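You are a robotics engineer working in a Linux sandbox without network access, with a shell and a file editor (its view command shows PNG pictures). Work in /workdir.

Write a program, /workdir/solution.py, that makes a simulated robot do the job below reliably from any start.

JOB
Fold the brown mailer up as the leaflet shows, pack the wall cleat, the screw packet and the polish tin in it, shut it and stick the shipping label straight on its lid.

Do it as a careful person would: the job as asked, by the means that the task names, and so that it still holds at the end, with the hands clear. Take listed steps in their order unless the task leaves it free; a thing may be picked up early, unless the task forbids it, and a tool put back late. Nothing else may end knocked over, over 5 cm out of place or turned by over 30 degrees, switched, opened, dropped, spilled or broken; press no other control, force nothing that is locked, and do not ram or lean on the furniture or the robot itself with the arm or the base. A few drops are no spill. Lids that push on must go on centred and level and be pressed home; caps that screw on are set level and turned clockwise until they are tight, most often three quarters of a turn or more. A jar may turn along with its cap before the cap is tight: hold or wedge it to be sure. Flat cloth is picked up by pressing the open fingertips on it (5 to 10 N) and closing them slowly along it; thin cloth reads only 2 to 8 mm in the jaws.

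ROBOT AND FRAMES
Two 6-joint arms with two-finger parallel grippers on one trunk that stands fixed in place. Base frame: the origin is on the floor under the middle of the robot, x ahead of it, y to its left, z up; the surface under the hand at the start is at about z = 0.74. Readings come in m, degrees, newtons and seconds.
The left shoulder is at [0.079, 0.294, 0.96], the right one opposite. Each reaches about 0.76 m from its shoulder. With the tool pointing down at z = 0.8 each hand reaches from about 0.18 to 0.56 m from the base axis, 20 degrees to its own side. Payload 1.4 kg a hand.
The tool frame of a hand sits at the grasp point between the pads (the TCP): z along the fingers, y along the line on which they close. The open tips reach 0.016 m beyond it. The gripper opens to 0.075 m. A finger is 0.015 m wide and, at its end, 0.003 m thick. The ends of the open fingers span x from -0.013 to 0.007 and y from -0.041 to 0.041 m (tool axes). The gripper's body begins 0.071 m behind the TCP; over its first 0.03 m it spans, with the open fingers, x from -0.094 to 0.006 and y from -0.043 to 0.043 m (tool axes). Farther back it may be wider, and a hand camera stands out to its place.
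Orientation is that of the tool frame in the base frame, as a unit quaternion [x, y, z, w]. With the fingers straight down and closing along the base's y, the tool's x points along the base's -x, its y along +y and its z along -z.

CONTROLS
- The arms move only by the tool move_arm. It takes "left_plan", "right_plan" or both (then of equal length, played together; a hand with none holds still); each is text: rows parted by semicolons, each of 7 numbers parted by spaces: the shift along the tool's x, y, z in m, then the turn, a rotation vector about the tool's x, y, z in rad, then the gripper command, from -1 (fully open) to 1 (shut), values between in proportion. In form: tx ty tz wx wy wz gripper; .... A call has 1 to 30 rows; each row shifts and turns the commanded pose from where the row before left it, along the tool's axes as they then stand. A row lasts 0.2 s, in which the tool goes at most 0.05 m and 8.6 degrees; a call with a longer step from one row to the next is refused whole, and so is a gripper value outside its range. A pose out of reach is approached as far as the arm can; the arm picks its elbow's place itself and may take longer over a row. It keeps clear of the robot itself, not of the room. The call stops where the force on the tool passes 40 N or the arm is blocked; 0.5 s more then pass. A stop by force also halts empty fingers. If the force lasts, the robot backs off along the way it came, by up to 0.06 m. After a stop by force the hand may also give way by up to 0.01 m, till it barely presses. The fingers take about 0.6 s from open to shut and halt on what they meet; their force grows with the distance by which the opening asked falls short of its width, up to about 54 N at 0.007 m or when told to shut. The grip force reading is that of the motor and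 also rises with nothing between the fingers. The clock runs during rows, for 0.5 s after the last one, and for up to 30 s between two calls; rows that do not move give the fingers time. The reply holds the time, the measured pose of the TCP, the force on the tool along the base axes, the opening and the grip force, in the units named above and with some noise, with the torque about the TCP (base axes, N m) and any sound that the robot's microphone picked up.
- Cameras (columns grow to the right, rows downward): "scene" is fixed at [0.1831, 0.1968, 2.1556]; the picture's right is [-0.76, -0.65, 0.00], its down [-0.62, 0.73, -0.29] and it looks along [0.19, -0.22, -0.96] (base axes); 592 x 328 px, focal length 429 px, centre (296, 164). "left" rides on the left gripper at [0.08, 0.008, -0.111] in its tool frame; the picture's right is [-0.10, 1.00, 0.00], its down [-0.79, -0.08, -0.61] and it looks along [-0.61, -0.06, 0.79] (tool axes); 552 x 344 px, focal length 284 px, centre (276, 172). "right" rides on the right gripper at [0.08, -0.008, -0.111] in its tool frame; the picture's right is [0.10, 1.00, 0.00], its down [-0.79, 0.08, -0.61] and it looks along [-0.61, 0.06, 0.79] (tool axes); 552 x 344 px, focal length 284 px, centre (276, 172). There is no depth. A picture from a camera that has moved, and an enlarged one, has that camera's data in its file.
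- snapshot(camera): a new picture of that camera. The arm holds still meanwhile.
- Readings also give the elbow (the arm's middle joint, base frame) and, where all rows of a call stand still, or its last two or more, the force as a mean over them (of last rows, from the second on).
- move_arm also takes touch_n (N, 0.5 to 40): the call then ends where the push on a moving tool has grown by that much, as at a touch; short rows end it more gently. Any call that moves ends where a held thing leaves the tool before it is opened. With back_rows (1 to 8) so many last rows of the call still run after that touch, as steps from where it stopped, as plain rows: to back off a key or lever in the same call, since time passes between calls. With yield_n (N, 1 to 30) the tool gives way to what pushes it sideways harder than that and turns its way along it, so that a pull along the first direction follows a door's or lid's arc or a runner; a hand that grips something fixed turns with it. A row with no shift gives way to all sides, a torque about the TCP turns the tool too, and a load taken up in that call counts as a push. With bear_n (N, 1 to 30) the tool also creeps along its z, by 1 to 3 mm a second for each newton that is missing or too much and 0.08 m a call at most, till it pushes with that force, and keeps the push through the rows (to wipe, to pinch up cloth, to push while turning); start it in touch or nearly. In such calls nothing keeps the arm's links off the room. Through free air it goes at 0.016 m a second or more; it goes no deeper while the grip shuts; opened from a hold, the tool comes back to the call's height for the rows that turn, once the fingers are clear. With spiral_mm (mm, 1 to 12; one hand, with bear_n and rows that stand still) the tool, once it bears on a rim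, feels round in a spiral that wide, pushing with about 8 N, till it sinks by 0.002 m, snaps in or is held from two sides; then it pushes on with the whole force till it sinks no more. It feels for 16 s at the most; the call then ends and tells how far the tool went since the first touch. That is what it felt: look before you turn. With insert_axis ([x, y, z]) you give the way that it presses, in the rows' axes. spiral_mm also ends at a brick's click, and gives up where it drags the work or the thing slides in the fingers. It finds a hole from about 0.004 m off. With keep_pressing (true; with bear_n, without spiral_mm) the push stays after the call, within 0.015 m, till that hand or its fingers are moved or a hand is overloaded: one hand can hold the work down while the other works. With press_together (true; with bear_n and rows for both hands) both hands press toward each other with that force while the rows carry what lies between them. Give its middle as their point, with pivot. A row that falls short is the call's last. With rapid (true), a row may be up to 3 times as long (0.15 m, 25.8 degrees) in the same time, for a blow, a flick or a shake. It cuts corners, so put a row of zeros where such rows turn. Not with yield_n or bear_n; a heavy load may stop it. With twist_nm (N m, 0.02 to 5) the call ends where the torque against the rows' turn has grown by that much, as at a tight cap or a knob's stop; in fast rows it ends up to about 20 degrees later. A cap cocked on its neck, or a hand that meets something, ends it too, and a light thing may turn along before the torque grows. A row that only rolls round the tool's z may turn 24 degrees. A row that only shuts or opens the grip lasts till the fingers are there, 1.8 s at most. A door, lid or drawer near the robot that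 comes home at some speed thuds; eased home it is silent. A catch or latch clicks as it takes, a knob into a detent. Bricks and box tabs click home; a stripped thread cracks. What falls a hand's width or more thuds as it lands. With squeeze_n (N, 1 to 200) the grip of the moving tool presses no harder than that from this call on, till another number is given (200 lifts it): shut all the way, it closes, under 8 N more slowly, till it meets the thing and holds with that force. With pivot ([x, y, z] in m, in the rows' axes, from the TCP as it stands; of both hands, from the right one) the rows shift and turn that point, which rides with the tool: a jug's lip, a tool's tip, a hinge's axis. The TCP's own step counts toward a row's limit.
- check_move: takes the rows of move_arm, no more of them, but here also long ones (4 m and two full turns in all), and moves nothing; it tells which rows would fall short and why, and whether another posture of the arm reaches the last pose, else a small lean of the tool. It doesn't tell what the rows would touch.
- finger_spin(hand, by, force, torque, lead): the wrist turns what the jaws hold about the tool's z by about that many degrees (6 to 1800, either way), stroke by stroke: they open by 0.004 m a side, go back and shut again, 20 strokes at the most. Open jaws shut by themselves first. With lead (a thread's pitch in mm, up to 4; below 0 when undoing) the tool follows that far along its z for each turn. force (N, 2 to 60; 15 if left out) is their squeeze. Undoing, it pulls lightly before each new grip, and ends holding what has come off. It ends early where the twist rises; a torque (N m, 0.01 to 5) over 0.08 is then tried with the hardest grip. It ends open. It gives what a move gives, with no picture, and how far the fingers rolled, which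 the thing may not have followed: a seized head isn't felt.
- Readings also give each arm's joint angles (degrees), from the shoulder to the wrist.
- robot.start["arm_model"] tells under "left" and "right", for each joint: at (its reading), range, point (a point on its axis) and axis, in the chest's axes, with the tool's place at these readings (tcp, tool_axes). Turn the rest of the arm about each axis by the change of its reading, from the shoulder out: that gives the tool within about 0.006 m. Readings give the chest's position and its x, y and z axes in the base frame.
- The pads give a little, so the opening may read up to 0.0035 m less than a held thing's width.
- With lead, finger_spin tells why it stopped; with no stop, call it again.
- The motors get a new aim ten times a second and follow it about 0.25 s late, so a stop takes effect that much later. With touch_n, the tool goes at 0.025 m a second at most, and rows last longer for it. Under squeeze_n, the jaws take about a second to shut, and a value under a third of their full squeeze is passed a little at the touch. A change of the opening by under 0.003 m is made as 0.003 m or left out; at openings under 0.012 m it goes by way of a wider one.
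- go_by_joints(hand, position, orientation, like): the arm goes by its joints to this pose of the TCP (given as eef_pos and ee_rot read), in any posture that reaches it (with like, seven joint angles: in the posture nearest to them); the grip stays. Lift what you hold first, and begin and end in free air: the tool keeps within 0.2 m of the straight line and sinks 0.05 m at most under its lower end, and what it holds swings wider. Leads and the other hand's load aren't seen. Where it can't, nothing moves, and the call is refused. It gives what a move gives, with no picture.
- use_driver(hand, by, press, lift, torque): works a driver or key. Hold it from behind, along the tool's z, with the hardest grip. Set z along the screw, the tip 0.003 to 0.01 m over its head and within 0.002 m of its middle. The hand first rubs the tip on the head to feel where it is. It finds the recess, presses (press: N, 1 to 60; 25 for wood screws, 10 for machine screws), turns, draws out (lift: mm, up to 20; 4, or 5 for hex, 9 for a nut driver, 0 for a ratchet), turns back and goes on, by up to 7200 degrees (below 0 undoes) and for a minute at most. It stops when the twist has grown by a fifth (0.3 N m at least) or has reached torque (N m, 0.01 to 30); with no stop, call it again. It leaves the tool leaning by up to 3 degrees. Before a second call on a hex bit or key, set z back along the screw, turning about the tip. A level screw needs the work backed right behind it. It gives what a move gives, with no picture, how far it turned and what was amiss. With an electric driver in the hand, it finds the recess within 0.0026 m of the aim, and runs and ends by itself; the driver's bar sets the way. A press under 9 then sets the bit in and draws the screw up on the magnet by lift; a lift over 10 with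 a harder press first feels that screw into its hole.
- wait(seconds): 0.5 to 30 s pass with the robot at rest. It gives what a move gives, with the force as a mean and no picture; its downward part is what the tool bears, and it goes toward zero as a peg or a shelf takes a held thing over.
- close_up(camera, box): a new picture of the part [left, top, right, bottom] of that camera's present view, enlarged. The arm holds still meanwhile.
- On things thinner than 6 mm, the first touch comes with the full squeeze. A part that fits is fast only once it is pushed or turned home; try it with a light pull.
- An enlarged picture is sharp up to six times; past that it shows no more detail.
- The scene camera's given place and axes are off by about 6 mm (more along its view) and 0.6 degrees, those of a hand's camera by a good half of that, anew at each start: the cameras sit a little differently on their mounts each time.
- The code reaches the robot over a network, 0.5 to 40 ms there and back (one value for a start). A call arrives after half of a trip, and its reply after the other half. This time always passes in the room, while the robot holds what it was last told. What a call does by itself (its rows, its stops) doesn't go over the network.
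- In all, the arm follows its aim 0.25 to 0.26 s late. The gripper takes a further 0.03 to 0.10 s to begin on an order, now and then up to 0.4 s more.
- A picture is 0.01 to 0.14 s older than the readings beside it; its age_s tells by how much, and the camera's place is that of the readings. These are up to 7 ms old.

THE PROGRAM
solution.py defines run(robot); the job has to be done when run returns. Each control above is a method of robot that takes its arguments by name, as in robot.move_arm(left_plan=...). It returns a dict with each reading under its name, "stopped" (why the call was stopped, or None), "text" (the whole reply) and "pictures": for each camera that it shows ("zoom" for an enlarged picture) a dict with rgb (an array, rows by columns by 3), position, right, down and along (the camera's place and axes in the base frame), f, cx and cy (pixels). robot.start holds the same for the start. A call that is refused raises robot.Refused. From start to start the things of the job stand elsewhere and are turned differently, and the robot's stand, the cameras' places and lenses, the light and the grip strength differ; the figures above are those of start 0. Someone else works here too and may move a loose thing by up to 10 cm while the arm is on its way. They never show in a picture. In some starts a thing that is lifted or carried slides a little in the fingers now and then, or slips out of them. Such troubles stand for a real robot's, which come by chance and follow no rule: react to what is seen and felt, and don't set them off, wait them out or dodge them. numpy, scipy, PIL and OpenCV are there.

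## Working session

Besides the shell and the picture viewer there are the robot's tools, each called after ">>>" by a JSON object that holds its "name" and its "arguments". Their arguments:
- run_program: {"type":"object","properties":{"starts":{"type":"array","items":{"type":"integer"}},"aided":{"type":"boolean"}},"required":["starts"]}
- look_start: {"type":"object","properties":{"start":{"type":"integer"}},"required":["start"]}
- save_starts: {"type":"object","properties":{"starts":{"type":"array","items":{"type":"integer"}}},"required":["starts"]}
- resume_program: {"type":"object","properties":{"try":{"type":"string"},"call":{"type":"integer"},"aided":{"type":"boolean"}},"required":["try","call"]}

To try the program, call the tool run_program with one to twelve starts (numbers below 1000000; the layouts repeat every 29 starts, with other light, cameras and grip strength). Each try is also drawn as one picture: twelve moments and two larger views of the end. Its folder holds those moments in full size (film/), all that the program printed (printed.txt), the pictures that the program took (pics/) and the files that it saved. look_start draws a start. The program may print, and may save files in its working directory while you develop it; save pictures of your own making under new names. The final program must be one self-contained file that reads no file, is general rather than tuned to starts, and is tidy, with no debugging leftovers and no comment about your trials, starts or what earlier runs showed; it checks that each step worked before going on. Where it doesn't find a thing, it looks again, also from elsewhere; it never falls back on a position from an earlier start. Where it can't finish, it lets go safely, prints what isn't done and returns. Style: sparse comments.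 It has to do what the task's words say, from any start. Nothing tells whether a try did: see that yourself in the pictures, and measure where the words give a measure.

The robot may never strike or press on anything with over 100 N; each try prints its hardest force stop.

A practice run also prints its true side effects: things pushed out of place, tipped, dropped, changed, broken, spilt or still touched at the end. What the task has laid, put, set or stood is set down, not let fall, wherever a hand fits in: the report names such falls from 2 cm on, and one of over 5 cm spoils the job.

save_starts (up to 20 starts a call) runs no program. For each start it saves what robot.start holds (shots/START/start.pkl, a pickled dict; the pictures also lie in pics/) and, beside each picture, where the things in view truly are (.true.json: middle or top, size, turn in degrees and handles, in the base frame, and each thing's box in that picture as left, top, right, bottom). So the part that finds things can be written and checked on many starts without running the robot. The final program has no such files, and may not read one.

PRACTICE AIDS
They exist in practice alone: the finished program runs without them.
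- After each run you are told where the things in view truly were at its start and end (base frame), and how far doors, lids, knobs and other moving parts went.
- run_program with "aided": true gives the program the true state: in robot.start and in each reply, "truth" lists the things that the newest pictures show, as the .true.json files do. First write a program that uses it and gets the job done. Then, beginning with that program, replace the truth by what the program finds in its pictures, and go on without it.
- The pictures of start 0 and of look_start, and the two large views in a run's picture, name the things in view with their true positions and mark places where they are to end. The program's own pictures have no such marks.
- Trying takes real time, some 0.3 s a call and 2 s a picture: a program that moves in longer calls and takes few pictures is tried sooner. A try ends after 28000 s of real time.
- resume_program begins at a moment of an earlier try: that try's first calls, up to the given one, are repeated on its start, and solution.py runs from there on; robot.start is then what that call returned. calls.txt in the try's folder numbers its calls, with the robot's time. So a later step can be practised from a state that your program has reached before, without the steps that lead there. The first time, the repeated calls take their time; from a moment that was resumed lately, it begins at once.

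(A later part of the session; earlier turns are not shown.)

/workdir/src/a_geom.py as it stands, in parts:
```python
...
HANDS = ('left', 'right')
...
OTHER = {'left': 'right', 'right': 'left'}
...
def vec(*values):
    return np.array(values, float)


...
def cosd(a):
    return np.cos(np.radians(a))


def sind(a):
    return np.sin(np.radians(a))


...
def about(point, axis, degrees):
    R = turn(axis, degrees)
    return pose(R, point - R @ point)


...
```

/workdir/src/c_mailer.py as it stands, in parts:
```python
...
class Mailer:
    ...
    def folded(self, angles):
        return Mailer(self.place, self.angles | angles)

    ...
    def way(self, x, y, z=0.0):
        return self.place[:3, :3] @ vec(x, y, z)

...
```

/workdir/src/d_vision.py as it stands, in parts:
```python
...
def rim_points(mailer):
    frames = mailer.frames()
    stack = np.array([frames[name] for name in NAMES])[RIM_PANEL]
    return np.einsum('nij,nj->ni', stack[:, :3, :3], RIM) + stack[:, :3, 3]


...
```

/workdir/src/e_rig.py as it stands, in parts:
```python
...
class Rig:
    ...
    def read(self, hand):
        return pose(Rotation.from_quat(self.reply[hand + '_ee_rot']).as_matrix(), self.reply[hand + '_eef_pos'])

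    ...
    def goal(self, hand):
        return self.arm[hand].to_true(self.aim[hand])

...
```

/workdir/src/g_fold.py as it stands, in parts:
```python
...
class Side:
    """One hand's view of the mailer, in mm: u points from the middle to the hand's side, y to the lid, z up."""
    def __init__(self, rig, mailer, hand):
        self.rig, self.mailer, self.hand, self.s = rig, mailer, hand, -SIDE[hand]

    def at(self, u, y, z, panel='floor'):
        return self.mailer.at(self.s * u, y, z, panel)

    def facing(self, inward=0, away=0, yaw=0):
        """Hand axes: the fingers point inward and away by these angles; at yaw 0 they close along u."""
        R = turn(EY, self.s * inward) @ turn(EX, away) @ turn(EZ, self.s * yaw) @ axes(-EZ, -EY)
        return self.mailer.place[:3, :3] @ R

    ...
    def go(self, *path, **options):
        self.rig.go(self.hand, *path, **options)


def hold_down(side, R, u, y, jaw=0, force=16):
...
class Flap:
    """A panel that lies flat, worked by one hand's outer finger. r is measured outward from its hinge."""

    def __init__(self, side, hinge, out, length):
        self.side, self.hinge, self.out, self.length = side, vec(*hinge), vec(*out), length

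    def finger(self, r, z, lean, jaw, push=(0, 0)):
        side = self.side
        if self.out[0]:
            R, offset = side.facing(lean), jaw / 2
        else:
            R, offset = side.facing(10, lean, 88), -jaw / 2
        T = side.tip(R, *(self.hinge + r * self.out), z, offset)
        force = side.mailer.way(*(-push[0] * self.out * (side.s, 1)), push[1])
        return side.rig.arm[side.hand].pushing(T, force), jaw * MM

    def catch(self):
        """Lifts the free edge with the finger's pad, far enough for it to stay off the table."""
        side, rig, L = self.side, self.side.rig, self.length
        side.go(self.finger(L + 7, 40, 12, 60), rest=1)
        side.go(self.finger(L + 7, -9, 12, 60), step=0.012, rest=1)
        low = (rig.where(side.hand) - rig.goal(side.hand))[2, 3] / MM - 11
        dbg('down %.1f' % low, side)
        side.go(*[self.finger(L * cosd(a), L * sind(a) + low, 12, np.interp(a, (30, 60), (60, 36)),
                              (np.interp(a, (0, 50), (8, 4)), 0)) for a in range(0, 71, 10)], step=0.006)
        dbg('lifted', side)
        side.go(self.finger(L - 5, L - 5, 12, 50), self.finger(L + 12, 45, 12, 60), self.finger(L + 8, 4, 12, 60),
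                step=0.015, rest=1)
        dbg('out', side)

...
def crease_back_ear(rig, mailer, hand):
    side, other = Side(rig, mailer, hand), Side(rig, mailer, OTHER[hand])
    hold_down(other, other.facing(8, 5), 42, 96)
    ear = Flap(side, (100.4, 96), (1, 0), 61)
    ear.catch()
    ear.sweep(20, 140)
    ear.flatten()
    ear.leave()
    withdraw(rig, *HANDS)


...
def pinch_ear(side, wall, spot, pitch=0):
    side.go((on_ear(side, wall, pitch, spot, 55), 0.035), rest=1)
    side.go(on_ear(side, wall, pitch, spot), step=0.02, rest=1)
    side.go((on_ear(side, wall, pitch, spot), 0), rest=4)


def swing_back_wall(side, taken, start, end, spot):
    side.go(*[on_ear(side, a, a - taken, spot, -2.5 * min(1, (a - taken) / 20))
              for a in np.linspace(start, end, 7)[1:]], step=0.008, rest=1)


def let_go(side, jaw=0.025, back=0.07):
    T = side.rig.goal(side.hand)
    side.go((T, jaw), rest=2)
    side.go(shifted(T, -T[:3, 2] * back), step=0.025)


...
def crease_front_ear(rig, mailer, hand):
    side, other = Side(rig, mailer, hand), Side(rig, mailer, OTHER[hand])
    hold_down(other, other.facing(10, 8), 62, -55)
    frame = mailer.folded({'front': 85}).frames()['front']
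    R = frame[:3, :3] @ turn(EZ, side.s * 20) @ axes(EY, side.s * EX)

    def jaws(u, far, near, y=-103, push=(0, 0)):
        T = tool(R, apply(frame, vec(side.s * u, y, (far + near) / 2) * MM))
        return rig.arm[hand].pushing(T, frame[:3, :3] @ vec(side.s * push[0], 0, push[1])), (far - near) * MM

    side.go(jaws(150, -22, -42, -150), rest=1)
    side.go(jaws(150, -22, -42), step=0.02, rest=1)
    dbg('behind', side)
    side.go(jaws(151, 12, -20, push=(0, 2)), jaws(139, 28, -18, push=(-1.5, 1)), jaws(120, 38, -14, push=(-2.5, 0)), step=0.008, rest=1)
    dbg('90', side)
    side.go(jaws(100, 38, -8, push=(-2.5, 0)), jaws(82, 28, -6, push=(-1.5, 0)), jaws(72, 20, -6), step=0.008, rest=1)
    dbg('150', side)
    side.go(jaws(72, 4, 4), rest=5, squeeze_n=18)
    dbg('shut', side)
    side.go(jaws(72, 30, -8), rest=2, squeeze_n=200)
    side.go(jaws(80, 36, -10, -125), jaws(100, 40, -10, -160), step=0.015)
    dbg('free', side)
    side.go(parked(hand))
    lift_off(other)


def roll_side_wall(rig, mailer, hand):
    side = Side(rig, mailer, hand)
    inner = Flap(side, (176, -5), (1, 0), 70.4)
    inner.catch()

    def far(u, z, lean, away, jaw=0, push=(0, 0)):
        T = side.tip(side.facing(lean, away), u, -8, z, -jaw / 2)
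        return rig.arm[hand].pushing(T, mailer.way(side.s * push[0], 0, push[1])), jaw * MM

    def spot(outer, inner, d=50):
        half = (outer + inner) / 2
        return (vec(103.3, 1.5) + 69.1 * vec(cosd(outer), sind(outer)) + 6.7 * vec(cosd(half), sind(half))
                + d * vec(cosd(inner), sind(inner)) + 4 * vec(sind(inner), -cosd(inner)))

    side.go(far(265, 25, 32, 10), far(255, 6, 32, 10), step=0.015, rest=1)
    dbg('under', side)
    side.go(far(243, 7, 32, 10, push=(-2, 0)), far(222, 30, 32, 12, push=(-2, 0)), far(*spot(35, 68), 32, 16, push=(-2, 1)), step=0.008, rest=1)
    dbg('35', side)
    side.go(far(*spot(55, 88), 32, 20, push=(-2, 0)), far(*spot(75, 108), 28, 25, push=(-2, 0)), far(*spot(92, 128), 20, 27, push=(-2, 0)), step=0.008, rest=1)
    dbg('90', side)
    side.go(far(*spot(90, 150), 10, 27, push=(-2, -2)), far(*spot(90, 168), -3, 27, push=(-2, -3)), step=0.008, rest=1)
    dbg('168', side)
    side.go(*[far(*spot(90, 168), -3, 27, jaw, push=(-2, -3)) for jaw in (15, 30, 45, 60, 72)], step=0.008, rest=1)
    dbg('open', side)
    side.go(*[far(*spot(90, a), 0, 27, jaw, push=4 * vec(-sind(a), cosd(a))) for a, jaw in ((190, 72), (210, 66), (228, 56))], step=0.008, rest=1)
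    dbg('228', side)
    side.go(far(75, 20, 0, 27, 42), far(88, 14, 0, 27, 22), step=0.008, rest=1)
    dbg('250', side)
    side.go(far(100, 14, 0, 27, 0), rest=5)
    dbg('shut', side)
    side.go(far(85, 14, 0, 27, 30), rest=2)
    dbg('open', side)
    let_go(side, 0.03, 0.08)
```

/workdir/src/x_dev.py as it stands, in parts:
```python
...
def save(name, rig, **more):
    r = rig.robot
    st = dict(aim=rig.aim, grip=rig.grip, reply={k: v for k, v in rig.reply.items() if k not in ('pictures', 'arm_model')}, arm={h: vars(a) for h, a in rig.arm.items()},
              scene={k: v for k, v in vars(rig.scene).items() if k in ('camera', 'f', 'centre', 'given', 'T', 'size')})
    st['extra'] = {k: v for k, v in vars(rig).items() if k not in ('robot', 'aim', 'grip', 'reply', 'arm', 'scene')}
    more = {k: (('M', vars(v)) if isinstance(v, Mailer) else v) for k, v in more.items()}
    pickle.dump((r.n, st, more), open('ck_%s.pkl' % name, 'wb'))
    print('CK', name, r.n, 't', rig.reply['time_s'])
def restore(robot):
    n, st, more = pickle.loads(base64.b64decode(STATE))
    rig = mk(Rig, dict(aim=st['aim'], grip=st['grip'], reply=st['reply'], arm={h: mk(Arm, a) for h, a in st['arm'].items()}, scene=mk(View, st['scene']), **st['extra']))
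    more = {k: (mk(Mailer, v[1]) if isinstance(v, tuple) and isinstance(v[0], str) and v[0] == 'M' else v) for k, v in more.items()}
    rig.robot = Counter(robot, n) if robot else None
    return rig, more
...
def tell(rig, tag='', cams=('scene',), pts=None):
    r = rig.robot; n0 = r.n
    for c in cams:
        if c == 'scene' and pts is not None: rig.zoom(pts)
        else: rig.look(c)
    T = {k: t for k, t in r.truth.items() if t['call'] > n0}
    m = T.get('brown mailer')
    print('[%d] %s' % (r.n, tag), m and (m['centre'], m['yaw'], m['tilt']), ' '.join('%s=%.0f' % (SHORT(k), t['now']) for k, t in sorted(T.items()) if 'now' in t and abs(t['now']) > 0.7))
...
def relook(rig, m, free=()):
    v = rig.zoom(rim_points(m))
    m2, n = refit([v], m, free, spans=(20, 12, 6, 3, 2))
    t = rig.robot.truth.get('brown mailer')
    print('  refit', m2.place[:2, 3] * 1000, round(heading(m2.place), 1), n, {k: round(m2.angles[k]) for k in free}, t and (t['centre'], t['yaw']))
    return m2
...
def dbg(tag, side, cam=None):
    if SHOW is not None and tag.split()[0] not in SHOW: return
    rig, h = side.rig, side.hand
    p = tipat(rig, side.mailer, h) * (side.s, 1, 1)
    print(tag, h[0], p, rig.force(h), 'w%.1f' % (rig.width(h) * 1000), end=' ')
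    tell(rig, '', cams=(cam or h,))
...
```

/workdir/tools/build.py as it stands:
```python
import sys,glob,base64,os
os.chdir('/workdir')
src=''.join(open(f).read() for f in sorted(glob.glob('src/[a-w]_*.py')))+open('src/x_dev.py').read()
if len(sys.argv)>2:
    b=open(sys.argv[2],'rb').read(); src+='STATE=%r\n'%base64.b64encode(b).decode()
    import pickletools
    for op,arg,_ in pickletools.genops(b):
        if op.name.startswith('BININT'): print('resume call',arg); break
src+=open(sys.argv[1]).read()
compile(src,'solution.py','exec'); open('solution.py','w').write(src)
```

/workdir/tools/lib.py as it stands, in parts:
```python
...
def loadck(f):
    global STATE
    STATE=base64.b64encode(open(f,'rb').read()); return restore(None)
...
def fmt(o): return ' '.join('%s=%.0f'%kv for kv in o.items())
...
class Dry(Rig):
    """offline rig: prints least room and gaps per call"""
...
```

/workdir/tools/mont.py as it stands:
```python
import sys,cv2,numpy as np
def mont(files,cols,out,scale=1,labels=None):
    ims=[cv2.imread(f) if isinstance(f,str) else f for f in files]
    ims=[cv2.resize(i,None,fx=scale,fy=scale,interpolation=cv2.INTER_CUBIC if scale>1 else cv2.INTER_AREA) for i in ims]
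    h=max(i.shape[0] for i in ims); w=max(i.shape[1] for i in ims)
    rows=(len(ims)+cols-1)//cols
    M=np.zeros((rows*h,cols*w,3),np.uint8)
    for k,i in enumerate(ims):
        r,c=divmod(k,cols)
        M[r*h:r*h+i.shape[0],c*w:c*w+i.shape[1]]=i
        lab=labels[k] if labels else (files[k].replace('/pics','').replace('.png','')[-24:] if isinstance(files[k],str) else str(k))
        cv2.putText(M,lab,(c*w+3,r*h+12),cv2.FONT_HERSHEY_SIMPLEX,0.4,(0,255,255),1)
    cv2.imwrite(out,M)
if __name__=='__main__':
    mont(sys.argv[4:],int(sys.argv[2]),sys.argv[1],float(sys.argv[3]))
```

```bash
cd /workdir; python3 - <<'E'
p='src/g_fold.py'; s=open(p).read()
s=s.replace("hold_down(other, other.facing(10, 8), 62, -55)","hold_down(other, other.facing(4, 2), 50, -55)")
s=s.replace("mailer.folded({'front': 85})","mailer.folded({'front': 89})")
s=s.replace("""    side.go(jaws(100, 38, -8, push=(-2.5, 0)), jaws(82, 28, -6, push=(-1.5, 0)), jaws(72, 20, -6), step=0.008, rest=1)""",
"""    side.go(jaws(102, 42, -5, push=(-2.5, 0)), jaws(88, 38, 0, push=(-2, 0)), jaws(80, 28, 0, push=(-1.5, 0)), jaws(72, 20, 0), step=0.008, rest=1)""")
s=s.replace("""    side.go(jaws(72, 30, -8), rest=2, squeeze_n=200)
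    side.go(jaws(80, 36, -10, -125), jaws(100, 40, -10, -160), step=0.015)""","""    side.go(jaws(72, 22, 0), rest=1, squeeze_n=200)
    dbg('open', side)
    side.go(jaws(76, 34, 0, -120), jaws(84, 36, -2, -145), jaws(100, 40, -10, -165), step=0.012)""")
open(p,'w').write(s)
E
cat > src/x1.py <<'E'
def run(robot):
    global SHOW
    rig,st=restore(robot); m=st['m']
    SHOW=('held','90','150','shut','open','free')
    for h in HANDS:
        crease_front_ear(rig,m,h)
        m=relook(rig,m.folded({h+' front ear':92}),['front',h+' front ear'])
    tell(rig,'',pts=rim_points(m))
    save('fears',rig,m=m)
    SHOW=None
    s=Side(rig,m,'right')
    pinch_ear(s,44,(30,38))
    swing_back_wall(s,44,44,94,(30,38))
    dbg('up',s)
    m=relook(rig,m.folded({'back':92}),['back','front'])
    save('up',rig,m=m)
E
python3 tools/build.py src/x1.py runs/036_start16/ck_front.pkl
```

```text
resume call 95
```

>>> {"name": "resume_program", "arguments": {"try": "036_start16", "call": 95, "aided": true}}

```text
start 16: the program ran to its end; ended at 250 s after 47 calls; force stops 0; side effects: kit mailer right back ear is still touched; picture: runs/039_start16/film.png
truly, at the start (base frame, m): brown mailer middle [0.359, -0.008, 0.741], turned -86.0 degrees; wall cleat middle [0.361, 0.336, 0.748], turned 73.0 degrees; brown mailer inside top [0.363, -0.008, 0.743], turned -86.0 degrees; screw packet middle [0.631, 0.23, 0.748], turned -30.0 degrees; polish tin middle [0.496, 0.379, 0.748], turned -11.0 degrees; shipping label middle [0.49, -0.328, 0.815], turned -81.0 degrees; brown mailer left inner wall middle [0.345, 0.204, 0.741], turned to 0.0 degrees (shut 90.0, open 0.0); brown mailer left wall top middle [0.347, 0.167, 0.741], turned to 0.0 degrees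 (shut 90.0, open 0.0); brown mailer left outer wall middle [0.35, 0.129, 0.741], turned to 0.0 degrees (shut 90.0, open 0.0); brown mailer left front ear middle [0.252, 0.114, 0.741], turned to -0.0 degrees (shut 90.0, open 0.0); brown mailer left back ear middle [0.449, 0.128, 0.741], turned to 0.0 degrees (shut 90.0, open 0.0); brown mailer right inner wall middle [0.373, -0.221, 0.741], turned to 0.0 degrees (shut 90.0, open 0.0); label feeder middle [0.522, -0.323, 0.777], turned -81.0 degrees; brown mailer left lid wing middle [0.55, 0.123, 0.741], turned to 0.0 degrees (shut 90.0, open 0.0); brown mailer front wall middle [0.26, -0.015, 0.741], turned to 0.0 degrees (shut 90.0, open 0.0); brown mailer right wall top middle [0.371, -0.184, 0.741], turned to 0.0 degrees (shut 90.0, open 0.0)
truly, at the end (base frame, m): brown mailer middle [0.383, -0.013, 0.741], turned -88.0 degrees; wall cleat middle [0.361, 0.336, 0.748], turned 73.0 degrees; brown mailer inside top [0.387, -0.012, 0.743], turned -88.0 degrees; screw packet middle [0.631, 0.23, 0.748], turned -30.0 degrees; polish tin middle [0.496, 0.379, 0.748], turned -11.0 degrees; shipping label middle [0.49, -0.328, 0.815], turned -81.0 degrees; brown mailer right back ear middle [0.42, -0.111, 0.774], turned to 89.9 degrees (shut 90.0, open 0.0); brown mailer right front ear middle [0.347, -0.113, 0.777], turned to 90.3 degrees (shut 90.0, open 0.0); brown mailer right outer wall middle [0.387, -0.15, 0.742], turned to 0.1 degrees (shut 90.0, open 0.0); brown mailer right wall top middle [0.388, -0.188, 0.742], turned to -0.0 degrees (shut 90.0, open 0.0); brown mailer right lid wing middle [0.447, -0.129, 0.875], turned to 0.1 degrees (shut 90.0, open 0.0); brown mailer back wall middle [0.447, -0.011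, 0.776], turned to 92.0 degrees (shut 90.0, open 0.0); brown mailer right inner wall middle [0.389, -0.226, 0.742], turned to -0.0 degrees (shut 90.0, open 0.0); brown mailer front wall middle [0.314, -0.014, 0.776], turned to 84.9 degrees (shut 90.0, open 0.0); brown mailer lid middle [0.444, -0.011, 0.874], turned to -0.1 degrees (shut 90.0, open 0.0); brown mailer left back ear middle [0.415, 0.089, 0.774], turned to 89.5 degrees (shut 90.0, open 0.0)
truly, parts that move: brown mailer left inner wall turns from 90 (shut) to 0 (open) degrees: 0 at the start, 0 to 0 on the way, -0 at the end; brown mailer left wall top turns from 90 (shut) to 0 (open) degrees: 0 at the start, 0 to 0 on the way, -0 at the end; brown mailer left outer wall turns from 90 (shut) to 0 (open) degrees: 0 at the start, 0 to 0 on the way, 0 at the end; brown mailer left front ear turns from 90 (shut) to 0 (open) degrees: -0 at the start, -5.7 to 172 on the way, 90.1 at the end; brown mailer left back ear turns from 90 (shut) to 0 (open) degrees: 0 at the start, 0 to 89.5 on the way, 89.5 at the end; brown mailer right inner wall turns from 90 (shut) to 0 (open) degrees: 0 at the start, 0 to 0 on the way, -0 at the end; brown mailer left lid wing turns from 90 (shut) to 0 (open) degrees: 0 at the start, 0 to 0 on the way, 0 at the end; brown mailer front wall turns from 90 (shut) to 0 (open) degrees: 0 at the start, 0 to 89.9 on the way, 84.9 at the end
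held r [ 52.2 -55.2   1.9] [ 3.2  0.8 16.3] w0.0 [99]  ([0.379, -0.013, 0.741], -88.0, 0) back=44 front=84 Lback ear=90 Lfront ear=-6 Rback ear=90 Rfront ear=-6
90 l [115.4 -50.3  40.9] [-3.1  3.6  2.2] w51.8 [103]  ([0.379, -0.013, 0.741], -88.0, 0) front=90 Lback ear=90 Lfront ear=85 Rback ear=90 Rfront ear=-6
150 l [ 77.1 -59.6  38.6] [-2.8  4.   2.2] w20.0 [105]  ([0.38, -0.014, 0.741], -89.0, 0) front=86 Lback ear=90 Lfront ear=154 Rback ear=90 Rfront ear=-6
shut l [ 75.2 -63.7  37.1] [ 3.1 -1.3 -0.1] w7.0 [107]  ([0.38, -0.014, 0.741], -89.0, 0) front=87 Lback ear=90 Lfront ear=172 Rback ear=90 Rfront ear=-6
open l [ 75.4 -57.7  37.8] [-4.4  2.4  0. ] w22.1 [109]  ([0.38, -0.014, 0.741], -89.0, 0) front=85 Lback ear=90 Lfront ear=153 Rback ear=90 Rfront ear=-6
free l [ 99.2 -51.3  99.6] [ 2.9 -2.9 -0.1] w50.2 [111]  ([0.38, -0.014, 0.741], -89.0, 0) back=44 front=85 Lback ear=90 Lfront ear=90 Rback ear=90 Rfront ear=-6
  refit [379.8  -7.1] -88.0 407 {'front': 85, 'left front ear': 92} ([0.38, -0.014, 0.742], -89.0)
held l [ 55.6 -56.3   1.5] [ 0.1  2.1 18.1] w0.0 [119]  ([0.38, -0.014, 0.741], -89.0, 0) back=44 front=85 Lback ear=90 Lfront ear=90 Rback ear=90 Rfront ear=-6
90 r [116.1 -49.7  41.5] [-1.7 -3.5  1.8] w51.8 [123]  ([0.38, -0.014, 0.741], -89.0, 0) front=90 Lback ear=90 Lfront ear=90 Rback ear=90 Rfront ear=83
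150 r [ 77.2 -60.5  39.6] [ 0.4 -1.5  0.8] w20.0 [125]  ([0.381, -0.013, 0.741], -89.0, 0) front=86 Lback ear=90 Lfront ear=90 Rback ear=90 Rfront ear=154
shut r [ 76.  -64.5  38.3] [3.5 1.2 0.2] w6.7 [127]  ([0.381, -0.013, 0.741], -89.0, 0) front=88 Lback ear=90 Lfront ear=90 Rback ear=90 Rfront ear=172
open r [ 75.  -57.3  39.2] [-4.6 -2.1  1.8] w21.8 [129]  ([0.381, -0.013, 0.741], -89.0, 0) front=87 Lback ear=90 Lfront ear=90 Rback ear=90 Rfront ear=153
free r [100.1 -51.1  99.3] [ 0.4  0.4 -1.4] w49.9 [131]  ([0.381, -0.013, 0.741], -89.0, 0) back=44 front=85 Lback ear=90 Lfront ear=90 Rback ear=90 Rfront ear=90
  refit [380.5  -6.6] -87.5 427 {'front': 85, 'right front ear': 92} ([0.381, -0.013, 0.742], -89.0)
[136]  ([0.381, -0.013, 0.742], -89.0, 0) Lback ear=90 Lfront ear=90 Rfront ear=90
CK fears 136 t 241.3
up r [99.6 27.3 29.5] [-3.4 -0.8 10.3] w2.0 [141]  ([0.383, -0.013, 0.741], -88.0, 0) back=92 front=85 Lback ear=90 Rback ear=90 Rfront ear=90
  refit [382.3  -5.2] -87.2 377 {'back': 92, 'front': 85} ([0.383, -0.013, 0.741], -88.0)
CK up 142 t 249.9
```

```bash
cd /workdir; cat > src/x1.py <<'E'
def run(robot):
    rig,st=restore(robot); m=st['m']
    try: roll_side_wall(rig,m,'left')
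    except Trouble as e: print(e)
    tell(rig,'',pts=rim_points(m))
    save('G',rig,m=m)
E
python3 - <<'E'
p='/workdir/src/g_fold.py'; s=open(p).read()
s=s.replace("""    def __init__(self, side, hinge, out, length):
        self.side, self.hinge, self.out, self.length = side, vec(*hinge), vec(*out), length
""","""    def __init__(self, side, hinge, out, length, away=0):
        self.side, self.hinge, self.out, self.length, self.away = side, vec(*hinge), vec(*out), length, away
""").replace("R, offset = side.facing(lean), jaw / 2","R, offset = side.facing(lean, self.away), jaw / 2").replace("inner = Flap(side, (176, -5), (1, 0), 70.4)","inner = Flap(side, (176, -8), (1, 0), 70.4, 15)")
open(p,'w').write(s)
E
cat > /tmp/d.py <<'E'
exec(open('/workdir/tools/lib.py').read())
rig,st=loadck('/workdir/runs/039_start16/ck_up.pkl'); m=st['m']
r=Dry(m,skip=('floor','left inner','left top','left outer')); r.aim['right']=rig.goal('right'); r.grip['right']=1
roll_side_wall(r,m,'left')
print(fmt(r.worst))
E
python3 /tmp/d.py; python3 tools/build.py src/x1.py runs/039_start16/ck_up.pkl
```

```text
  3 l:left wing=4
  4 l:left wing=8
  7 l:tuck=11
  8 l:tuck=12 l:lid=14
  9 l:lid=14
  10 l:lid=15 l:left wing=16
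  11 l:left wing=17 l:lid=16 l:left front ear=9
  12 l:left front ear=-1
  13 l:left front ear=12
  14 l:left front ear=12
  15 l:left front ear=13
l:room=22 l:table=27 l:body=30 l:left wing=4 arms=50 l:tuck=11 l:lid=14 l:left front ear=-1 l:front=33
resume call 142
```

>>> {"name": "resume_program", "arguments": {"try": "039_start16", "call": 142, "aided": true}}

```text
start 16: the program ran to its end; ended at 285 s after 28 calls; force stops 0; side effects: kit mailer right back ear is still touched; picture: runs/040_start16/film.png
truly, at the start (base frame, m): brown mailer middle [0.359, -0.008, 0.741], turned -86.0 degrees; wall cleat middle [0.361, 0.336, 0.748], turned 73.0 degrees; brown mailer inside top [0.363, -0.008, 0.743], turned -86.0 degrees; screw packet middle [0.631, 0.23, 0.748], turned -30.0 degrees; polish tin middle [0.496, 0.379, 0.748], turned -11.0 degrees; shipping label middle [0.49, -0.328, 0.815], turned -81.0 degrees; brown mailer left inner wall middle [0.345, 0.204, 0.741], turned to 0.0 degrees (shut 90.0, open 0.0); brown mailer left wall top middle [0.347, 0.167, 0.741], turned to 0.0 degrees (shut 90.0, open 0.0); brown mailer left outer wall middle [0.35, 0.129, 0.741], turned to 0.0 degrees (shut 90.0, open 0.0); brown mailer left front ear middle [0.252, 0.114, 0.741], turned to -0.0 degrees (shut 90.0, open 0.0); brown mailer left back ear middle [0.449, 0.128, 0.741], turned to 0.0 degrees (shut 90.0, open 0.0); brown mailer right inner wall middle [0.373, -0.221, 0.741], turned to 0.0 degrees (shut 90.0, open 0.0); label feeder middle [0.522, -0.323, 0.777], turned -81.0 degrees; brown mailer left lid wing middle [0.55, 0.123, 0.741], turned to 0.0 degrees (shut 90.0, open 0.0); brown mailer front wall middle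 [0.26, -0.015, 0.741], turned to 0.0 degrees (shut 90.0, open 0.0); brown mailer right wall top middle [0.371, -0.184, 0.741], turned to 0.0 degrees (shut 90.0, open 0.0)
truly, at the end (base frame, m): brown mailer middle [0.385, -0.015, 0.741], turned -88.0 degrees; wall cleat middle [0.361, 0.336, 0.748], turned 73.0 degrees; brown mailer inside top [0.389, -0.015, 0.743], turned -88.0 degrees; screw packet middle [0.631, 0.23, 0.748], turned -30.0 degrees; polish tin middle [0.496, 0.379, 0.748], turned -11.0 degrees; shipping label middle [0.49, -0.328, 0.815], turned -81.0 degrees; brown mailer right back ear middle [0.422, -0.114, 0.774], turned to 90.7 degrees (shut 90.0, open 0.0); brown mailer right front ear middle [0.348, -0.116, 0.777], turned to 90.3 degrees (shut 90.0, open 0.0); brown mailer right outer wall middle [0.389, -0.153, 0.742], turned to 0.1 degrees (shut 90.0, open 0.0); brown mailer left front ear middle [0.342, 0.083, 0.777], turned to 89.6 degrees (shut 90.0, open 0.0); brown mailer right wall top middle [0.39, -0.191, 0.742], turned to -0.0 degrees (shut 90.0, open 0.0); brown mailer left back ear middle [0.416, 0.086, 0.774], turned to 89.4 degrees (shut 90.0, open 0.0); brown mailer right lid wing middle [0.449, -0.132, 0.875], turned to 0.1 degrees (shut 90.0, open 0.0); brown mailer back wall middle [0.449, -0.014, 0.776], turned to 92.0 degrees (shut 90.0, open 0.0); brown mailer left outer wall middle [0.38, 0.122, 0.742], turned to 0.4 degrees (shut 90.0, open 0.0); brown mailer front wall middle [0.316, -0.017, 0.776], turned to 84.5 degrees (shut 90.0, open 0.0)
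truly, parts that move: brown mailer left inner wall turns from 90 (shut) to 0 (open) degrees: 0 at the start, -0.4 to 0 on the way, -0.4 at the end; brown mailer left wall top turns from 90 (shut) to 0 (open) degrees: 0 at the start, -0.6 to 0 on the way, -0.5 at the end; brown mailer left outer wall turns from 90 (shut) to 0 (open) degrees: 0 at the start, 0 to 0.5 on the way, 0.4 at the end; brown mailer left front ear turns from 90 (shut) to 0 (open) degrees: -0 at the start, -5.7 to 172 on the way, 89.6 at the end; brown mailer left back ear turns from 90 (shut) to 0 (open) degrees: 0 at the start, 0 to 89.5 on the way, 89.4 at the end; brown mailer right inner wall turns from 90 (shut) to 0 (open) degrees: 0 at the start, 0 to 0 on the way, -0 at the end; brown mailer left lid wing turns from 90 (shut) to 0 (open) degrees: 0 at the start, 0 to 0.2 on the way, 0.2 at the end; brown mailer front wall turns from 90 (shut) to 0 (open) degrees: 0 at the start, 0 to 89.9 on the way, 84.5 at the end
down -6.0 l [228.2 -15.7   2.1] [-5.   2.2 31.5] w59.6 [145]  ([0.383, -0.012, 0.742], -88.0, 0) back=92 Rback ear=90 Rfront ear=90
lifted l [171.   -5.4  65.7] [ 0.2  0.2 -2.1] w36.2 [147]  ([0.385, -0.019, 0.742], -88.0, 0) Lback ear=90 Lfront ear=90 Rback ear=92 Rfront ear=91
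out l [226.8  -9.9  11. ] [-0.8  1.2  2.6] w60.1 [149]  ([0.385, -0.019, 0.742], -88.0, 0) back=92 Rback ear=92 Rfront ear=91
under l [257.9  -9.3   6.1] [-0.5  0.7  3.4] w0.0 [151]  ([0.385, -0.018, 0.742], -88.0, 0) back=92 front=85 Rback ear=92 Rfront ear=91
35 l [181.1  -7.4  95.4] [ 2.9  1.5 -2.3] w0.0 [153]  ([0.384, -0.018, 0.742], -88.0, 0) back=92 Rback ear=92 Rfront ear=91
90 l [ 63.4  -7.5 123.3] [-3.7  3.5 -1.3] w0.0 [155]  ([0.384, -0.018, 0.742], -88.0, 0) back=92 Lback ear=90 Lfront ear=90 Rback ear=92 Rfront ear=91
168 l [ 42.3 -10.1  88.6] [-1.7  4.7 -0.7] w0.0 [157]  ([0.384, -0.018, 0.742], -88.0, 0) front=85 Lback ear=90 Lfront ear=90 Rback ear=92 Rfront ear=91
open l [ 83.  -10.6  88.5] [ 2.9 -4.   0.5] w72.2 [159]  ([0.384, -0.018, 0.742], -88.0, 0) back=92 Lback ear=90 Lfront ear=90 Rback ear=92 Rfront ear=91
228 l [103.3 -16.6  34.1] [-0.4 -0.2  2.2] w56.2 [161]  ([0.384, -0.018, 0.742], -88.0, 0) back=92 Lback ear=90 Lfront ear=90 Rback ear=92 Rfront ear=91
250 l [100.9  -8.7  15.6] [ 0.2 -0.9  3. ] w22.1 [163]  ([0.384, -0.018, 0.742], -88.0, 0) back=92 Lback ear=90 Lfront ear=90 Rback ear=92 Rfront ear=91
shut l [98.4 -6.5 15.8] [-0.8 -1.6  3.3] w2.0 [165]  ([0.385, -0.015, 0.741], -88.0, 0) back=92 Lback ear=89 Lfront ear=90 Rback ear=91 Rfront ear=90
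open l [97.9 -6.2 16.2] [-0.4 -0.1  0.1] w30.1 [167]  ([0.385, -0.015, 0.741], -88.0, 0) back=92 Lback ear=89 Lfront ear=90 Rback ear=91 Rfront ear=90
[170]  ([0.385, -0.015, 0.741], -88.0, 0) back=92 front=84 Lback ear=89 Lfront ear=90 Rback ear=91 Rfront ear=90
CK G 170 t 285.1
```

```bash
cd /workdir; python3 - <<'E'
p='/workdir/src/g_fold.py'; s=open(p).read()
a=s.index("        side.go(self.finger(L + 7, -9, 12, 60), step=0.012"); b=s.index("        dbg('lifted', side)")
s=s[:a]+"""        low = -8 + self.away / 6
        side.go(self.finger(L + 7, 4, 12, 60), self.finger(L + 7, low, 12, 60), step=0.012, rest=1)
        dbg('down', side)
        side.go(self.finger(L, low, 12, 60, (8, 0)), step=0.01)
        side.go(self.finger(L, low + 12, 12, 60, (8, 0)), step=0.001)
        dbg('edge', side)
        side.go(*[self.finger(L * cosd(a), L * sind(a) - 4, 12, np.interp(a, (30, 60), (60, 36)),
                              (np.interp(a, (10, 50), (8, 4)), 0)) for a in range(10, 71, 10)], step=0.006)
"""+s[b:]
open(p,'w').write(s)
E
python3 tools/build.py src/x1.py runs/039_start16/ck_up.pkl
```

```text
resume call 142
```

>>> {"name": "resume_program", "arguments": {"try": "039_start16", "call": 142, "aided": true}}

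```text
start 16: the program ran to its end; ended at 288 s after 31 calls; force stops 0; side effects: kit mailer right back ear is still touched; picture: runs/041_start16/film.png
truly, at the start (base frame, m): brown mailer middle [0.359, -0.008, 0.741], turned -86.0 degrees; wall cleat middle [0.361, 0.336, 0.748], turned 73.0 degrees; brown mailer inside top [0.363, -0.008, 0.743], turned -86.0 degrees; screw packet middle [0.631, 0.23, 0.748], turned -30.0 degrees; polish tin middle [0.496, 0.379, 0.748], turned -11.0 degrees; shipping label middle [0.49, -0.328, 0.815], turned -81.0 degrees; brown mailer left inner wall middle [0.345, 0.204, 0.741], turned to 0.0 degrees (shut 90.0, open 0.0); brown mailer left wall top middle [0.347, 0.167, 0.741], turned to 0.0 degrees (shut 90.0, open 0.0); brown mailer left outer wall middle [0.35, 0.129, 0.741], turned to 0.0 degrees (shut 90.0, open 0.0); brown mailer left front ear middle [0.252, 0.114, 0.741], turned to -0.0 degrees (shut 90.0, open 0.0); brown mailer left back ear middle [0.449, 0.128, 0.741], turned to 0.0 degrees (shut 90.0, open 0.0); brown mailer right inner wall middle [0.373, -0.221, 0.741], turned to 0.0 degrees (shut 90.0, open 0.0); label feeder middle [0.522, -0.323, 0.777], turned -81.0 degrees; brown mailer left lid wing middle [0.55, 0.123, 0.741], turned to 0.0 degrees (shut 90.0, open 0.0); brown mailer front wall middle [0.26, -0.015, 0.741], turned to 0.0 degrees (shut 90.0, open 0.0); brown mailer right wall top middle [0.371, -0.184, 0.741], turned to 0.0 degrees (shut 90.0, open 0.0)
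truly, at the end (base frame, m): brown mailer middle [0.385, -0.016, 0.741], turned -89.0 degrees; wall cleat middle [0.361, 0.336, 0.748], turned 73.0 degrees; brown mailer inside top [0.389, -0.015, 0.743], turned -89.0 degrees; screw packet middle [0.631, 0.23, 0.748], turned -30.0 degrees; polish tin middle [0.496, 0.379, 0.748], turned -11.0 degrees; shipping label middle [0.49, -0.328, 0.815], turned -81.0 degrees; brown mailer right back ear middle [0.422, -0.114, 0.774], turned to 90.6 degrees (shut 90.0, open 0.0); brown mailer right front ear middle [0.348, -0.116, 0.777], turned to 90.3 degrees (shut 90.0, open 0.0); brown mailer right outer wall middle [0.389, -0.154, 0.742], turned to 0.1 degrees (shut 90.0, open 0.0); brown mailer left front ear middle [0.343, 0.084, 0.777], turned to 89.2 degrees (shut 90.0, open 0.0); brown mailer right wall top middle [0.39, -0.191, 0.742], turned to -0.0 degrees (shut 90.0, open 0.0); brown mailer left back ear middle [0.417, 0.086, 0.774], turned to 89.1 degrees (shut 90.0, open 0.0); brown mailer right lid wing middle [0.449, -0.132, 0.875], turned to 0.1 degrees (shut 90.0, open 0.0); brown mailer back wall middle [0.449, -0.014, 0.776], turned to 92.0 degrees (shut 90.0, open 0.0); brown mailer left outer wall middle [0.382, 0.122, 0.742], turned to 0.4 degrees (shut 90.0, open 0.0); brown mailer left lid wing middle [0.443, 0.104, 0.875], turned to 0.2 degrees (shut 90.0, open 0.0)
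truly, parts that move: brown mailer left inner wall turns from 90 (shut) to 0 (open) degrees: 0 at the start, -0.4 to 0.2 on the way, -0.4 at the end; brown mailer left wall top turns from 90 (shut) to 0 (open) degrees: 0 at the start, -0.5 to 0.4 on the way, -0.4 at the end; brown mailer left outer wall turns from 90 (shut) to 0 (open) degrees: 0 at the start, 0 to 1.6 on the way, 0.4 at the end; brown mailer left front ear turns from 90 (shut) to 0 (open) degrees: -0 at the start, -0 to 89.9 on the way, 89.2 at the end; brown mailer left back ear turns from 90 (shut) to 0 (open) degrees: 0 at the start, 0 to 89.5 on the way, 89.1 at the end; brown mailer right inner wall turns from 90 (shut) to 0 (open) degrees: 0 at the start, 0 to 0 on the way, -0 at the end; brown mailer left lid wing turns from 90 (shut) to 0 (open) degrees: 0 at the start, 0 to 0.2 on the way, 0.2 at the end; brown mailer front wall turns from 90 (shut) to 0 (open) degrees: 0 at the start, 0 to 84.9 on the way, 84.8 at the end
down l [227.8 -14.3   4.6] [-6.4  2.6 29.3] w59.6 [145]  ([0.383, -0.012, 0.742], -88.0, 0) back=92 Rback ear=90 Rfront ear=90
edge l [210.9  -6.1  13.6] [-1.4  4.9 -2.2] w60.1 [148]  ([0.385, -0.016, 0.742], -89.0, 0) back=92 Louter=2 Rback ear=90 Rfront ear=90
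lifted l [170.7  -4.7  69.8] [ 4.3 -0.4 -1.3] w35.8 [150]  ([0.385, -0.018, 0.742], -88.0, 0) Lback ear=90 Lfront ear=90 Rback ear=91 Rfront ear=90
out l [226.3  -8.8  11.1] [0.2 0.3 2.8] w59.8 [152]  ([0.385, -0.018, 0.742], -88.0, 0) back=92 Rback ear=91 Rfront ear=90
under l [257.1  -7.9   7.5] [-0.3  0.1  1.9] w0.0 [154]  ([0.385, -0.018, 0.742], -88.0, 0) back=92 front=85 Rback ear=91 Rfront ear=90
35 l [182.   -6.2  95.6] [ 0.9  0.5 -2.8] w0.0 [156]  ([0.385, -0.018, 0.742], -88.0, 0) back=92 Rback ear=91 Rfront ear=90
90 l [ 63.   -6.6 124.7] [-3.9  3.6  0.1] w0.0 [158]  ([0.385, -0.017, 0.742], -88.0, 0) back=92 Lback ear=90 Lfront ear=90 Rback ear=91 Rfront ear=91
168 l [41.  -9.3 89.9] [-2.3  4.1 -0.1] w0.0 [160]  ([0.385, -0.017, 0.742], -88.0, 0) front=85 Lback ear=90 Lfront ear=90 Rback ear=91 Rfront ear=91
open l [ 83.1 -10.9  88.9] [ 2.9 -2.6 -0.3] w72.2 [162]  ([0.385, -0.017, 0.742], -88.0, 0) back=92 Lback ear=90 Lfront ear=90 Rback ear=91 Rfront ear=91
228 l [102.6 -16.   35.8] [-0.5 -0.5  2.2] w56.2 [164]  ([0.385, -0.017, 0.742], -88.0, 0) back=92 Lback ear=90 Lfront ear=90 Rback ear=91 Rfront ear=91
250 l [101.   -7.6  15.2] [-0.1 -1.7  2.2] w22.1 [166]  ([0.385, -0.017, 0.742], -88.0, 0) back=92 Lback ear=90 Lfront ear=90 Rback ear=91 Rfront ear=91
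shut l [98.4 -5.9 15.8] [-2.   0.2  1.2] w2.0 [168]  ([0.385, -0.016, 0.742], -89.0, 0) back=92 Lback ear=89 Lfront ear=89 Rback ear=91 Rfront ear=90
open l [98.4 -6.  15.9] [-0.4 -0.5  0.7] w30.1 [170]  ([0.385, -0.016, 0.741], -89.0, 0) back=92 Lback ear=89 Lfront ear=89 Rback ear=90 Rfront ear=90
[173]  ([0.385, -0.016, 0.741], -89.0, 0) back=92 Lback ear=89 Lfront ear=89 Rback ear=91 Rfront ear=90
CK G 173 t 287.5
```

```bash
cd /workdir; ls runs/041_start16/pics | grep png | tail -16 | tr '\n' ' '; P=runs/041_start16/pics; python3 tools/mont.py v/a.png 2 1 $(ls $P/*left.png | tail -13 | head -4)
```

```text
177_zoom.png 180_left.png 183_left.png 185_left.png 188_left.png 190_left.png 192_left.png 194_left.png 196_left.png 199_left.png 201_left.png 203_left.png 205_left.png 207_left.png 210_zoom.png 
```

View /workdir/v/a.png

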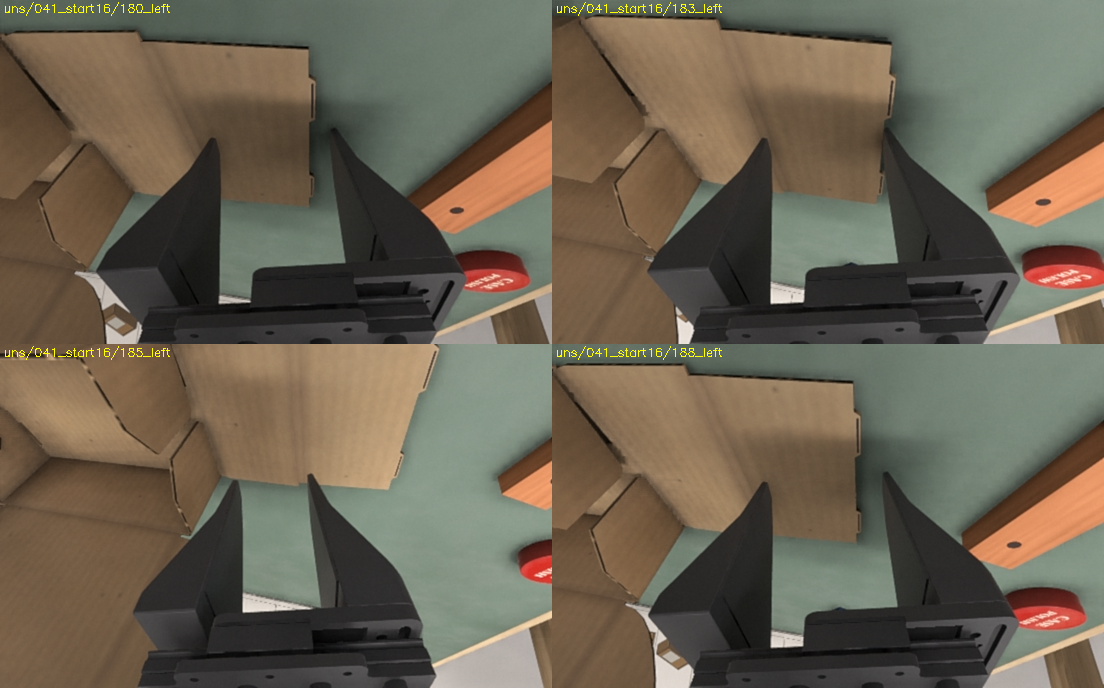

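```bash
cd /workdir; python3 - <<'E'
p='/workdir/src/g_fold.py'; s=open(p).read()
s=s.replace("""    side = Side(rig, mailer, hand)
    inner = Flap(side, (176, -8), (1, 0), 70.4, 15)
    inner.catch()
""","""    side, other = Side(rig, mailer, hand), Side(rig, mailer, OTHER[hand])
    level = rig.goal(other.hand)
""")
s=s.replace("""    side.go(far(265, 25, 32, 10), far(255, 6, 32, 10), step=0.015, rest=1)
    dbg('under', side)
    side.go(far(243, 7, 32, 10, push=(-2, 0)), far(222, 30, 32, 12, push=(-2, 0)), far(""","""    side.go(far(262, 90, 32, 10))
    side.go(far(262, 10, 32, 10), step=0.02)
    other.go(about(other.at(103, 0, 0), mailer.way(0, other.s), 7) @ level, swing=2, rest=1)
    dbg('tilted', side)
    side.go(far(232, 10, 32, 10), step=0.01, rest=1)
    dbg('under', side)
    other.go(level, swing=2, rest=1)
    side.go(far(218, 28, 32, 12, push=(-1, 0)), far(""")
open(p,'w').write(s)
E
python3 /tmp/d.py; python3 tools/build.py src/x1.py runs/039_start16/ck_up.pkl
```

```text
  3 r:right front ear=3
  5 r:right front ear=0
  7 l:tuck=11
  8 l:tuck=12 l:lid=14
  9 l:lid=14
  10 l:lid=15 l:left wing=16
  11 l:left wing=17 l:lid=16 l:left front ear=9
  12 l:left front ear=-1
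  13 l:left front ear=12
  14 l:left front ear=12
  15 l:left front ear=13
l:room=21 l:table=38 l:body=30 l:left wing=16 arms=50 r:room=31 r:table=23 r:body=68 r:right front ear=0 l:tuck=11 l:lid=14 l:left front ear=-1 l:front=33
resume call 142
```

>>> {"name": "resume_program", "arguments": {"try": "039_start16", "call": 142, "aided": true}}

```text
start 16: the program ran to its end; ended at 280 s after 26 calls; force stops 0; side effects: kit mailer right front ear is still touched; kit mailer right back ear is still touched; kit mailer left inner is still touched; picture: runs/042_start16/film.png
truly, at the start (base frame, m): brown mailer middle [0.359, -0.008, 0.741], turned -86.0 degrees; wall cleat middle [0.361, 0.336, 0.748], turned 73.0 degrees; brown mailer inside top [0.363, -0.008, 0.743], turned -86.0 degrees; screw packet middle [0.631, 0.23, 0.748], turned -30.0 degrees; polish tin middle [0.496, 0.379, 0.748], turned -11.0 degrees; shipping label middle [0.49, -0.328, 0.815], turned -81.0 degrees; brown mailer left inner wall middle [0.345, 0.204, 0.741], turned to 0.0 degrees (shut 90.0, open 0.0); brown mailer left wall top middle [0.347, 0.167, 0.741], turned to 0.0 degrees (shut 90.0, open 0.0); brown mailer left outer wall middle [0.35, 0.129, 0.741], turned to 0.0 degrees (shut 90.0, open 0.0); brown mailer left front ear middle [0.252, 0.114, 0.741], turned to -0.0 degrees (shut 90.0, open 0.0); brown mailer left back ear middle [0.449, 0.128, 0.741], turned to 0.0 degrees (shut 90.0, open 0.0); brown mailer right inner wall middle [0.373, -0.221, 0.741], turned to 0.0 degrees (shut 90.0, open 0.0); label feeder middle [0.522, -0.323, 0.777], turned -81.0 degrees; brown mailer left lid wing middle [0.55, 0.123, 0.741], turned to 0.0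 degrees (shut 90.0, open 0.0); brown mailer front wall middle [0.26, -0.015, 0.741], turned to 0.0 degrees (shut 90.0, open 0.0); brown mailer right wall top middle [0.371, -0.184, 0.741], turned to 0.0 degrees (shut 90.0, open 0.0)
truly, at the end (base frame, m): brown mailer middle [0.378, -0.015, 0.743], turned -84.0 degrees; wall cleat middle [0.361, 0.336, 0.748], turned 73.0 degrees; brown mailer inside top [0.381, -0.014, 0.744], turned -84.0 degrees; screw packet middle [0.631, 0.23, 0.748], turned -30.0 degrees; polish tin middle [0.496, 0.379, 0.748], turned -11.0 degrees; shipping label middle [0.49, -0.328, 0.815], turned -81.0 degrees; brown mailer right back ear middle [0.423, -0.109, 0.774], turned to 94.0 degrees (shut 90.0, open 0.0); brown mailer left inner wall middle [0.368, 0.078, 0.818], turned to 76.4 degrees (shut 90.0, open 0.0); brown mailer left wall top middle [0.364, 0.112, 0.812], turned to 29.3 degrees (shut 90.0, open 0.0); brown mailer right front ear middle [0.349, -0.116, 0.777], turned to 95.3 degrees (shut 90.0, open 0.0); brown mailer left front ear middle [0.328, 0.081, 0.779], turned to 88.8 degrees (shut 90.0, open 0.0); brown mailer right outer wall middle [0.392, -0.152, 0.742], turned to 0.8 degrees (shut 90.0, open 0.0); brown mailer left outer wall middle [0.365, 0.101, 0.776], turned to 68.2 degrees (shut 90.0, open 0.0); brown mailer right wall top middle [0.396, -0.19, 0.742], turned to 0.0 degrees (shut 90.0, open 0.0); brown mailer back wall middle [0.442, -0.008, 0.777], turned to 91.2 degrees (shut 90.0, open 0.0); brown mailer right lid wing middle [0.454, -0.127, 0.875], turned to 0.1 degrees (shut 90.0, open 0.0)
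truly, parts that move: brown mailer left inner wall turns from 90 (shut) to 0 (open) degrees: 0 at the start, 0 to 129.1 on the way, 76.4 at the end; brown mailer left wall top turns from 90 (shut) to 0 (open) degrees: 0 at the start, 0 to 56.7 on the way, 29.3 at the end; brown mailer left outer wall turns from 90 (shut) to 0 (open) degrees: 0 at the start, -0.2 to 90.4 on the way, 68.2 at the end; brown mailer left front ear turns from 90 (shut) to 0 (open) degrees: -0 at the start, -0 to 90 on the way, 88.8 at the end; brown mailer left back ear turns from 90 (shut) to 0 (open) degrees: 0 at the start, 0 to 90 on the way, 89.5 at the end; brown mailer right inner wall turns from 90 (shut) to 0 (open) degrees: 0 at the start, 0 to 0 on the way, 0 at the end; brown mailer left lid wing turns from 90 (shut) to 0 (open) degrees: 0 at the start, -2.6 to 0.1 on the way, -2.6 at the end; brown mailer front wall turns from 90 (shut) to 0 (open) degrees: 0 at the start, 0 to 85.2 on the way, 85.2 at the end
tilted l [263.5  -9.8   8.9] [-2.  -0.6  3. ] w0.0 [146]  ([0.385, -0.013, 0.752], -88.0, 6) back=92 front=85 Rback ear=90 Rfront ear=90 Router=6
under l [234.7  -9.4   7.2] [ 2.5  3.7 -1. ] w0.0 [148]  ([0.386, -0.014, 0.752], -89.0, 6) back=92 Rback ear=90 Rfront ear=90 Router=6
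35 l [182.7  -6.5  93.1] [ 0.6  1.4 -3.5] w0.0 [151]  ([0.386, -0.016, 0.742], -88.0, 0) back=92 Linner=8 Louter=42 Ltop=11 Rback ear=91 Rfront ear=90
90 l [113.2  -9.2 105.7] [-1.4  4.   0.6] w0.0 [153]  ([0.385, -0.031, 0.742], -87.0, 0) Lback ear=90 Lfront ear=90 Linner=17 Lwing=-2 Louter=63 Ltop=22 Rback ear=95 Rfront ear=98
168 l [45.8 -8.5 90.5] [-2.7  5.3  1.9] w0.0 [155]  ([0.383, -0.025, 0.742], -86.0, 0) Lback ear=90 Lfront ear=90 Linner=51 Louter=90 Ltop=27 lid=-3 Rback ear=95 Rfront ear=97
open l [78.9 -8.4 89.9] [ 2.2 -4.5  2.1] w72.4 [157]  ([0.382, -0.022, 0.741], -86.0, 0) Lback ear=90 Lfront ear=90 Linner=56 Lwing=-3 Louter=90 Ltop=26 Rback ear=94 Rfront ear=96
228 l [ 95.7 -11.6  36.9] [-0.3 -0.7  4.4] w56.5 [159]  ([0.382, -0.02, 0.741], -86.0, 0) back=91 Lback ear=90 Lfront ear=90 Linner=127 Louter=89 Ltop=22 Rback ear=94 Rfront ear=94
250 l [93.7 -5.  17.5] [-1.  -2.2  6.6] w22.1 [161]  ([0.384, -0.014, 0.741], -88.0, 0) front=85 Lback ear=90 Lfront ear=90 Linner=129 Louter=90 Ltop=37 Rback ear=91 Rfront ear=90
shut l [99.3 -4.8 15.7] [-3.   0.7  4. ] w8.3 [163]  ([0.384, -0.014, 0.741], -88.0, 0) Lback ear=90 Lfront ear=90 Linner=123 Louter=90 Ltop=57 Rback ear=91 Rfront ear=90
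open l [98.5 -4.6 16.3] [-0.5 -0.3  0.5] w30.2 [165]  ([0.384, -0.014, 0.741], -88.0, 0) Lback ear=90 Lfront ear=90 Linner=118 Louter=90 Ltop=50 Rback ear=91 Rfront ear=90
[168]  ([0.378, -0.015, 0.743], -84.0, 1) back=91 Lback ear=90 Lfront ear=89 Linner=76 Louter=68 Ltop=29 Rback ear=94 Rfront ear=95 Router=1
CK G 168 t 279.5
```

```bash
cd /workdir; python3 - <<'E'
p='/workdir/src/g_fold.py'; s=open(p).read()
a=s.index("    side.go(far(75, 20, 0, 27, 42)")
s=s[:a]+"""    side.go(far(75, 26, 0, 27, 42), far(88, 24, 0, 27, 22), step=0.008, rest=1)
    dbg('250', side)
    side.go(far(100, 24, 0, 27, 0), rest=6, squeeze_n=10)
    dbg('shut', side)
    side.go(far(100, 19, 0, 27, 0), step=0.002, rest=1)
    dbg('drag', side)
    side.go(far(100, 14, 0, 27, 0), step=0.002, rest=1)
    dbg('drag', side)
    side.go(far(100, 9, 0, 27, 0), step=0.002, rest=1)
    dbg('drag', side)
    side.go(far(100, 16, 0, 27, 0), far(85, 16, 0, 27, 30), rest=2, squeeze_n=200)
    dbg('open', side)
    let_go(side, 0.03, 0.08)
"""
s=s.replace("side.go(far(100, 16, 0, 27, 0), far(85, 16","side.go(far(85, 14")
open(p,'w').write(s)
E
cat > src/x1.py <<'E'
def run(robot):
    rig,st=restore(robot); m=st['m']
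    swing_back_wall(Side(rig,m,'right'),44,94,88,(30,38))
    m=relook(rig,m.folded({'back':88}),['back'])
    try: roll_side_wall(rig,m,'left')
    except Trouble as e: print(e)
    tell(rig,'',pts=rim_points(m))
    save('G',rig,m=m)
E
python3 tools/build.py src/x1.py runs/039_start16/ck_up.pkl
```

```text
resume call 142
```

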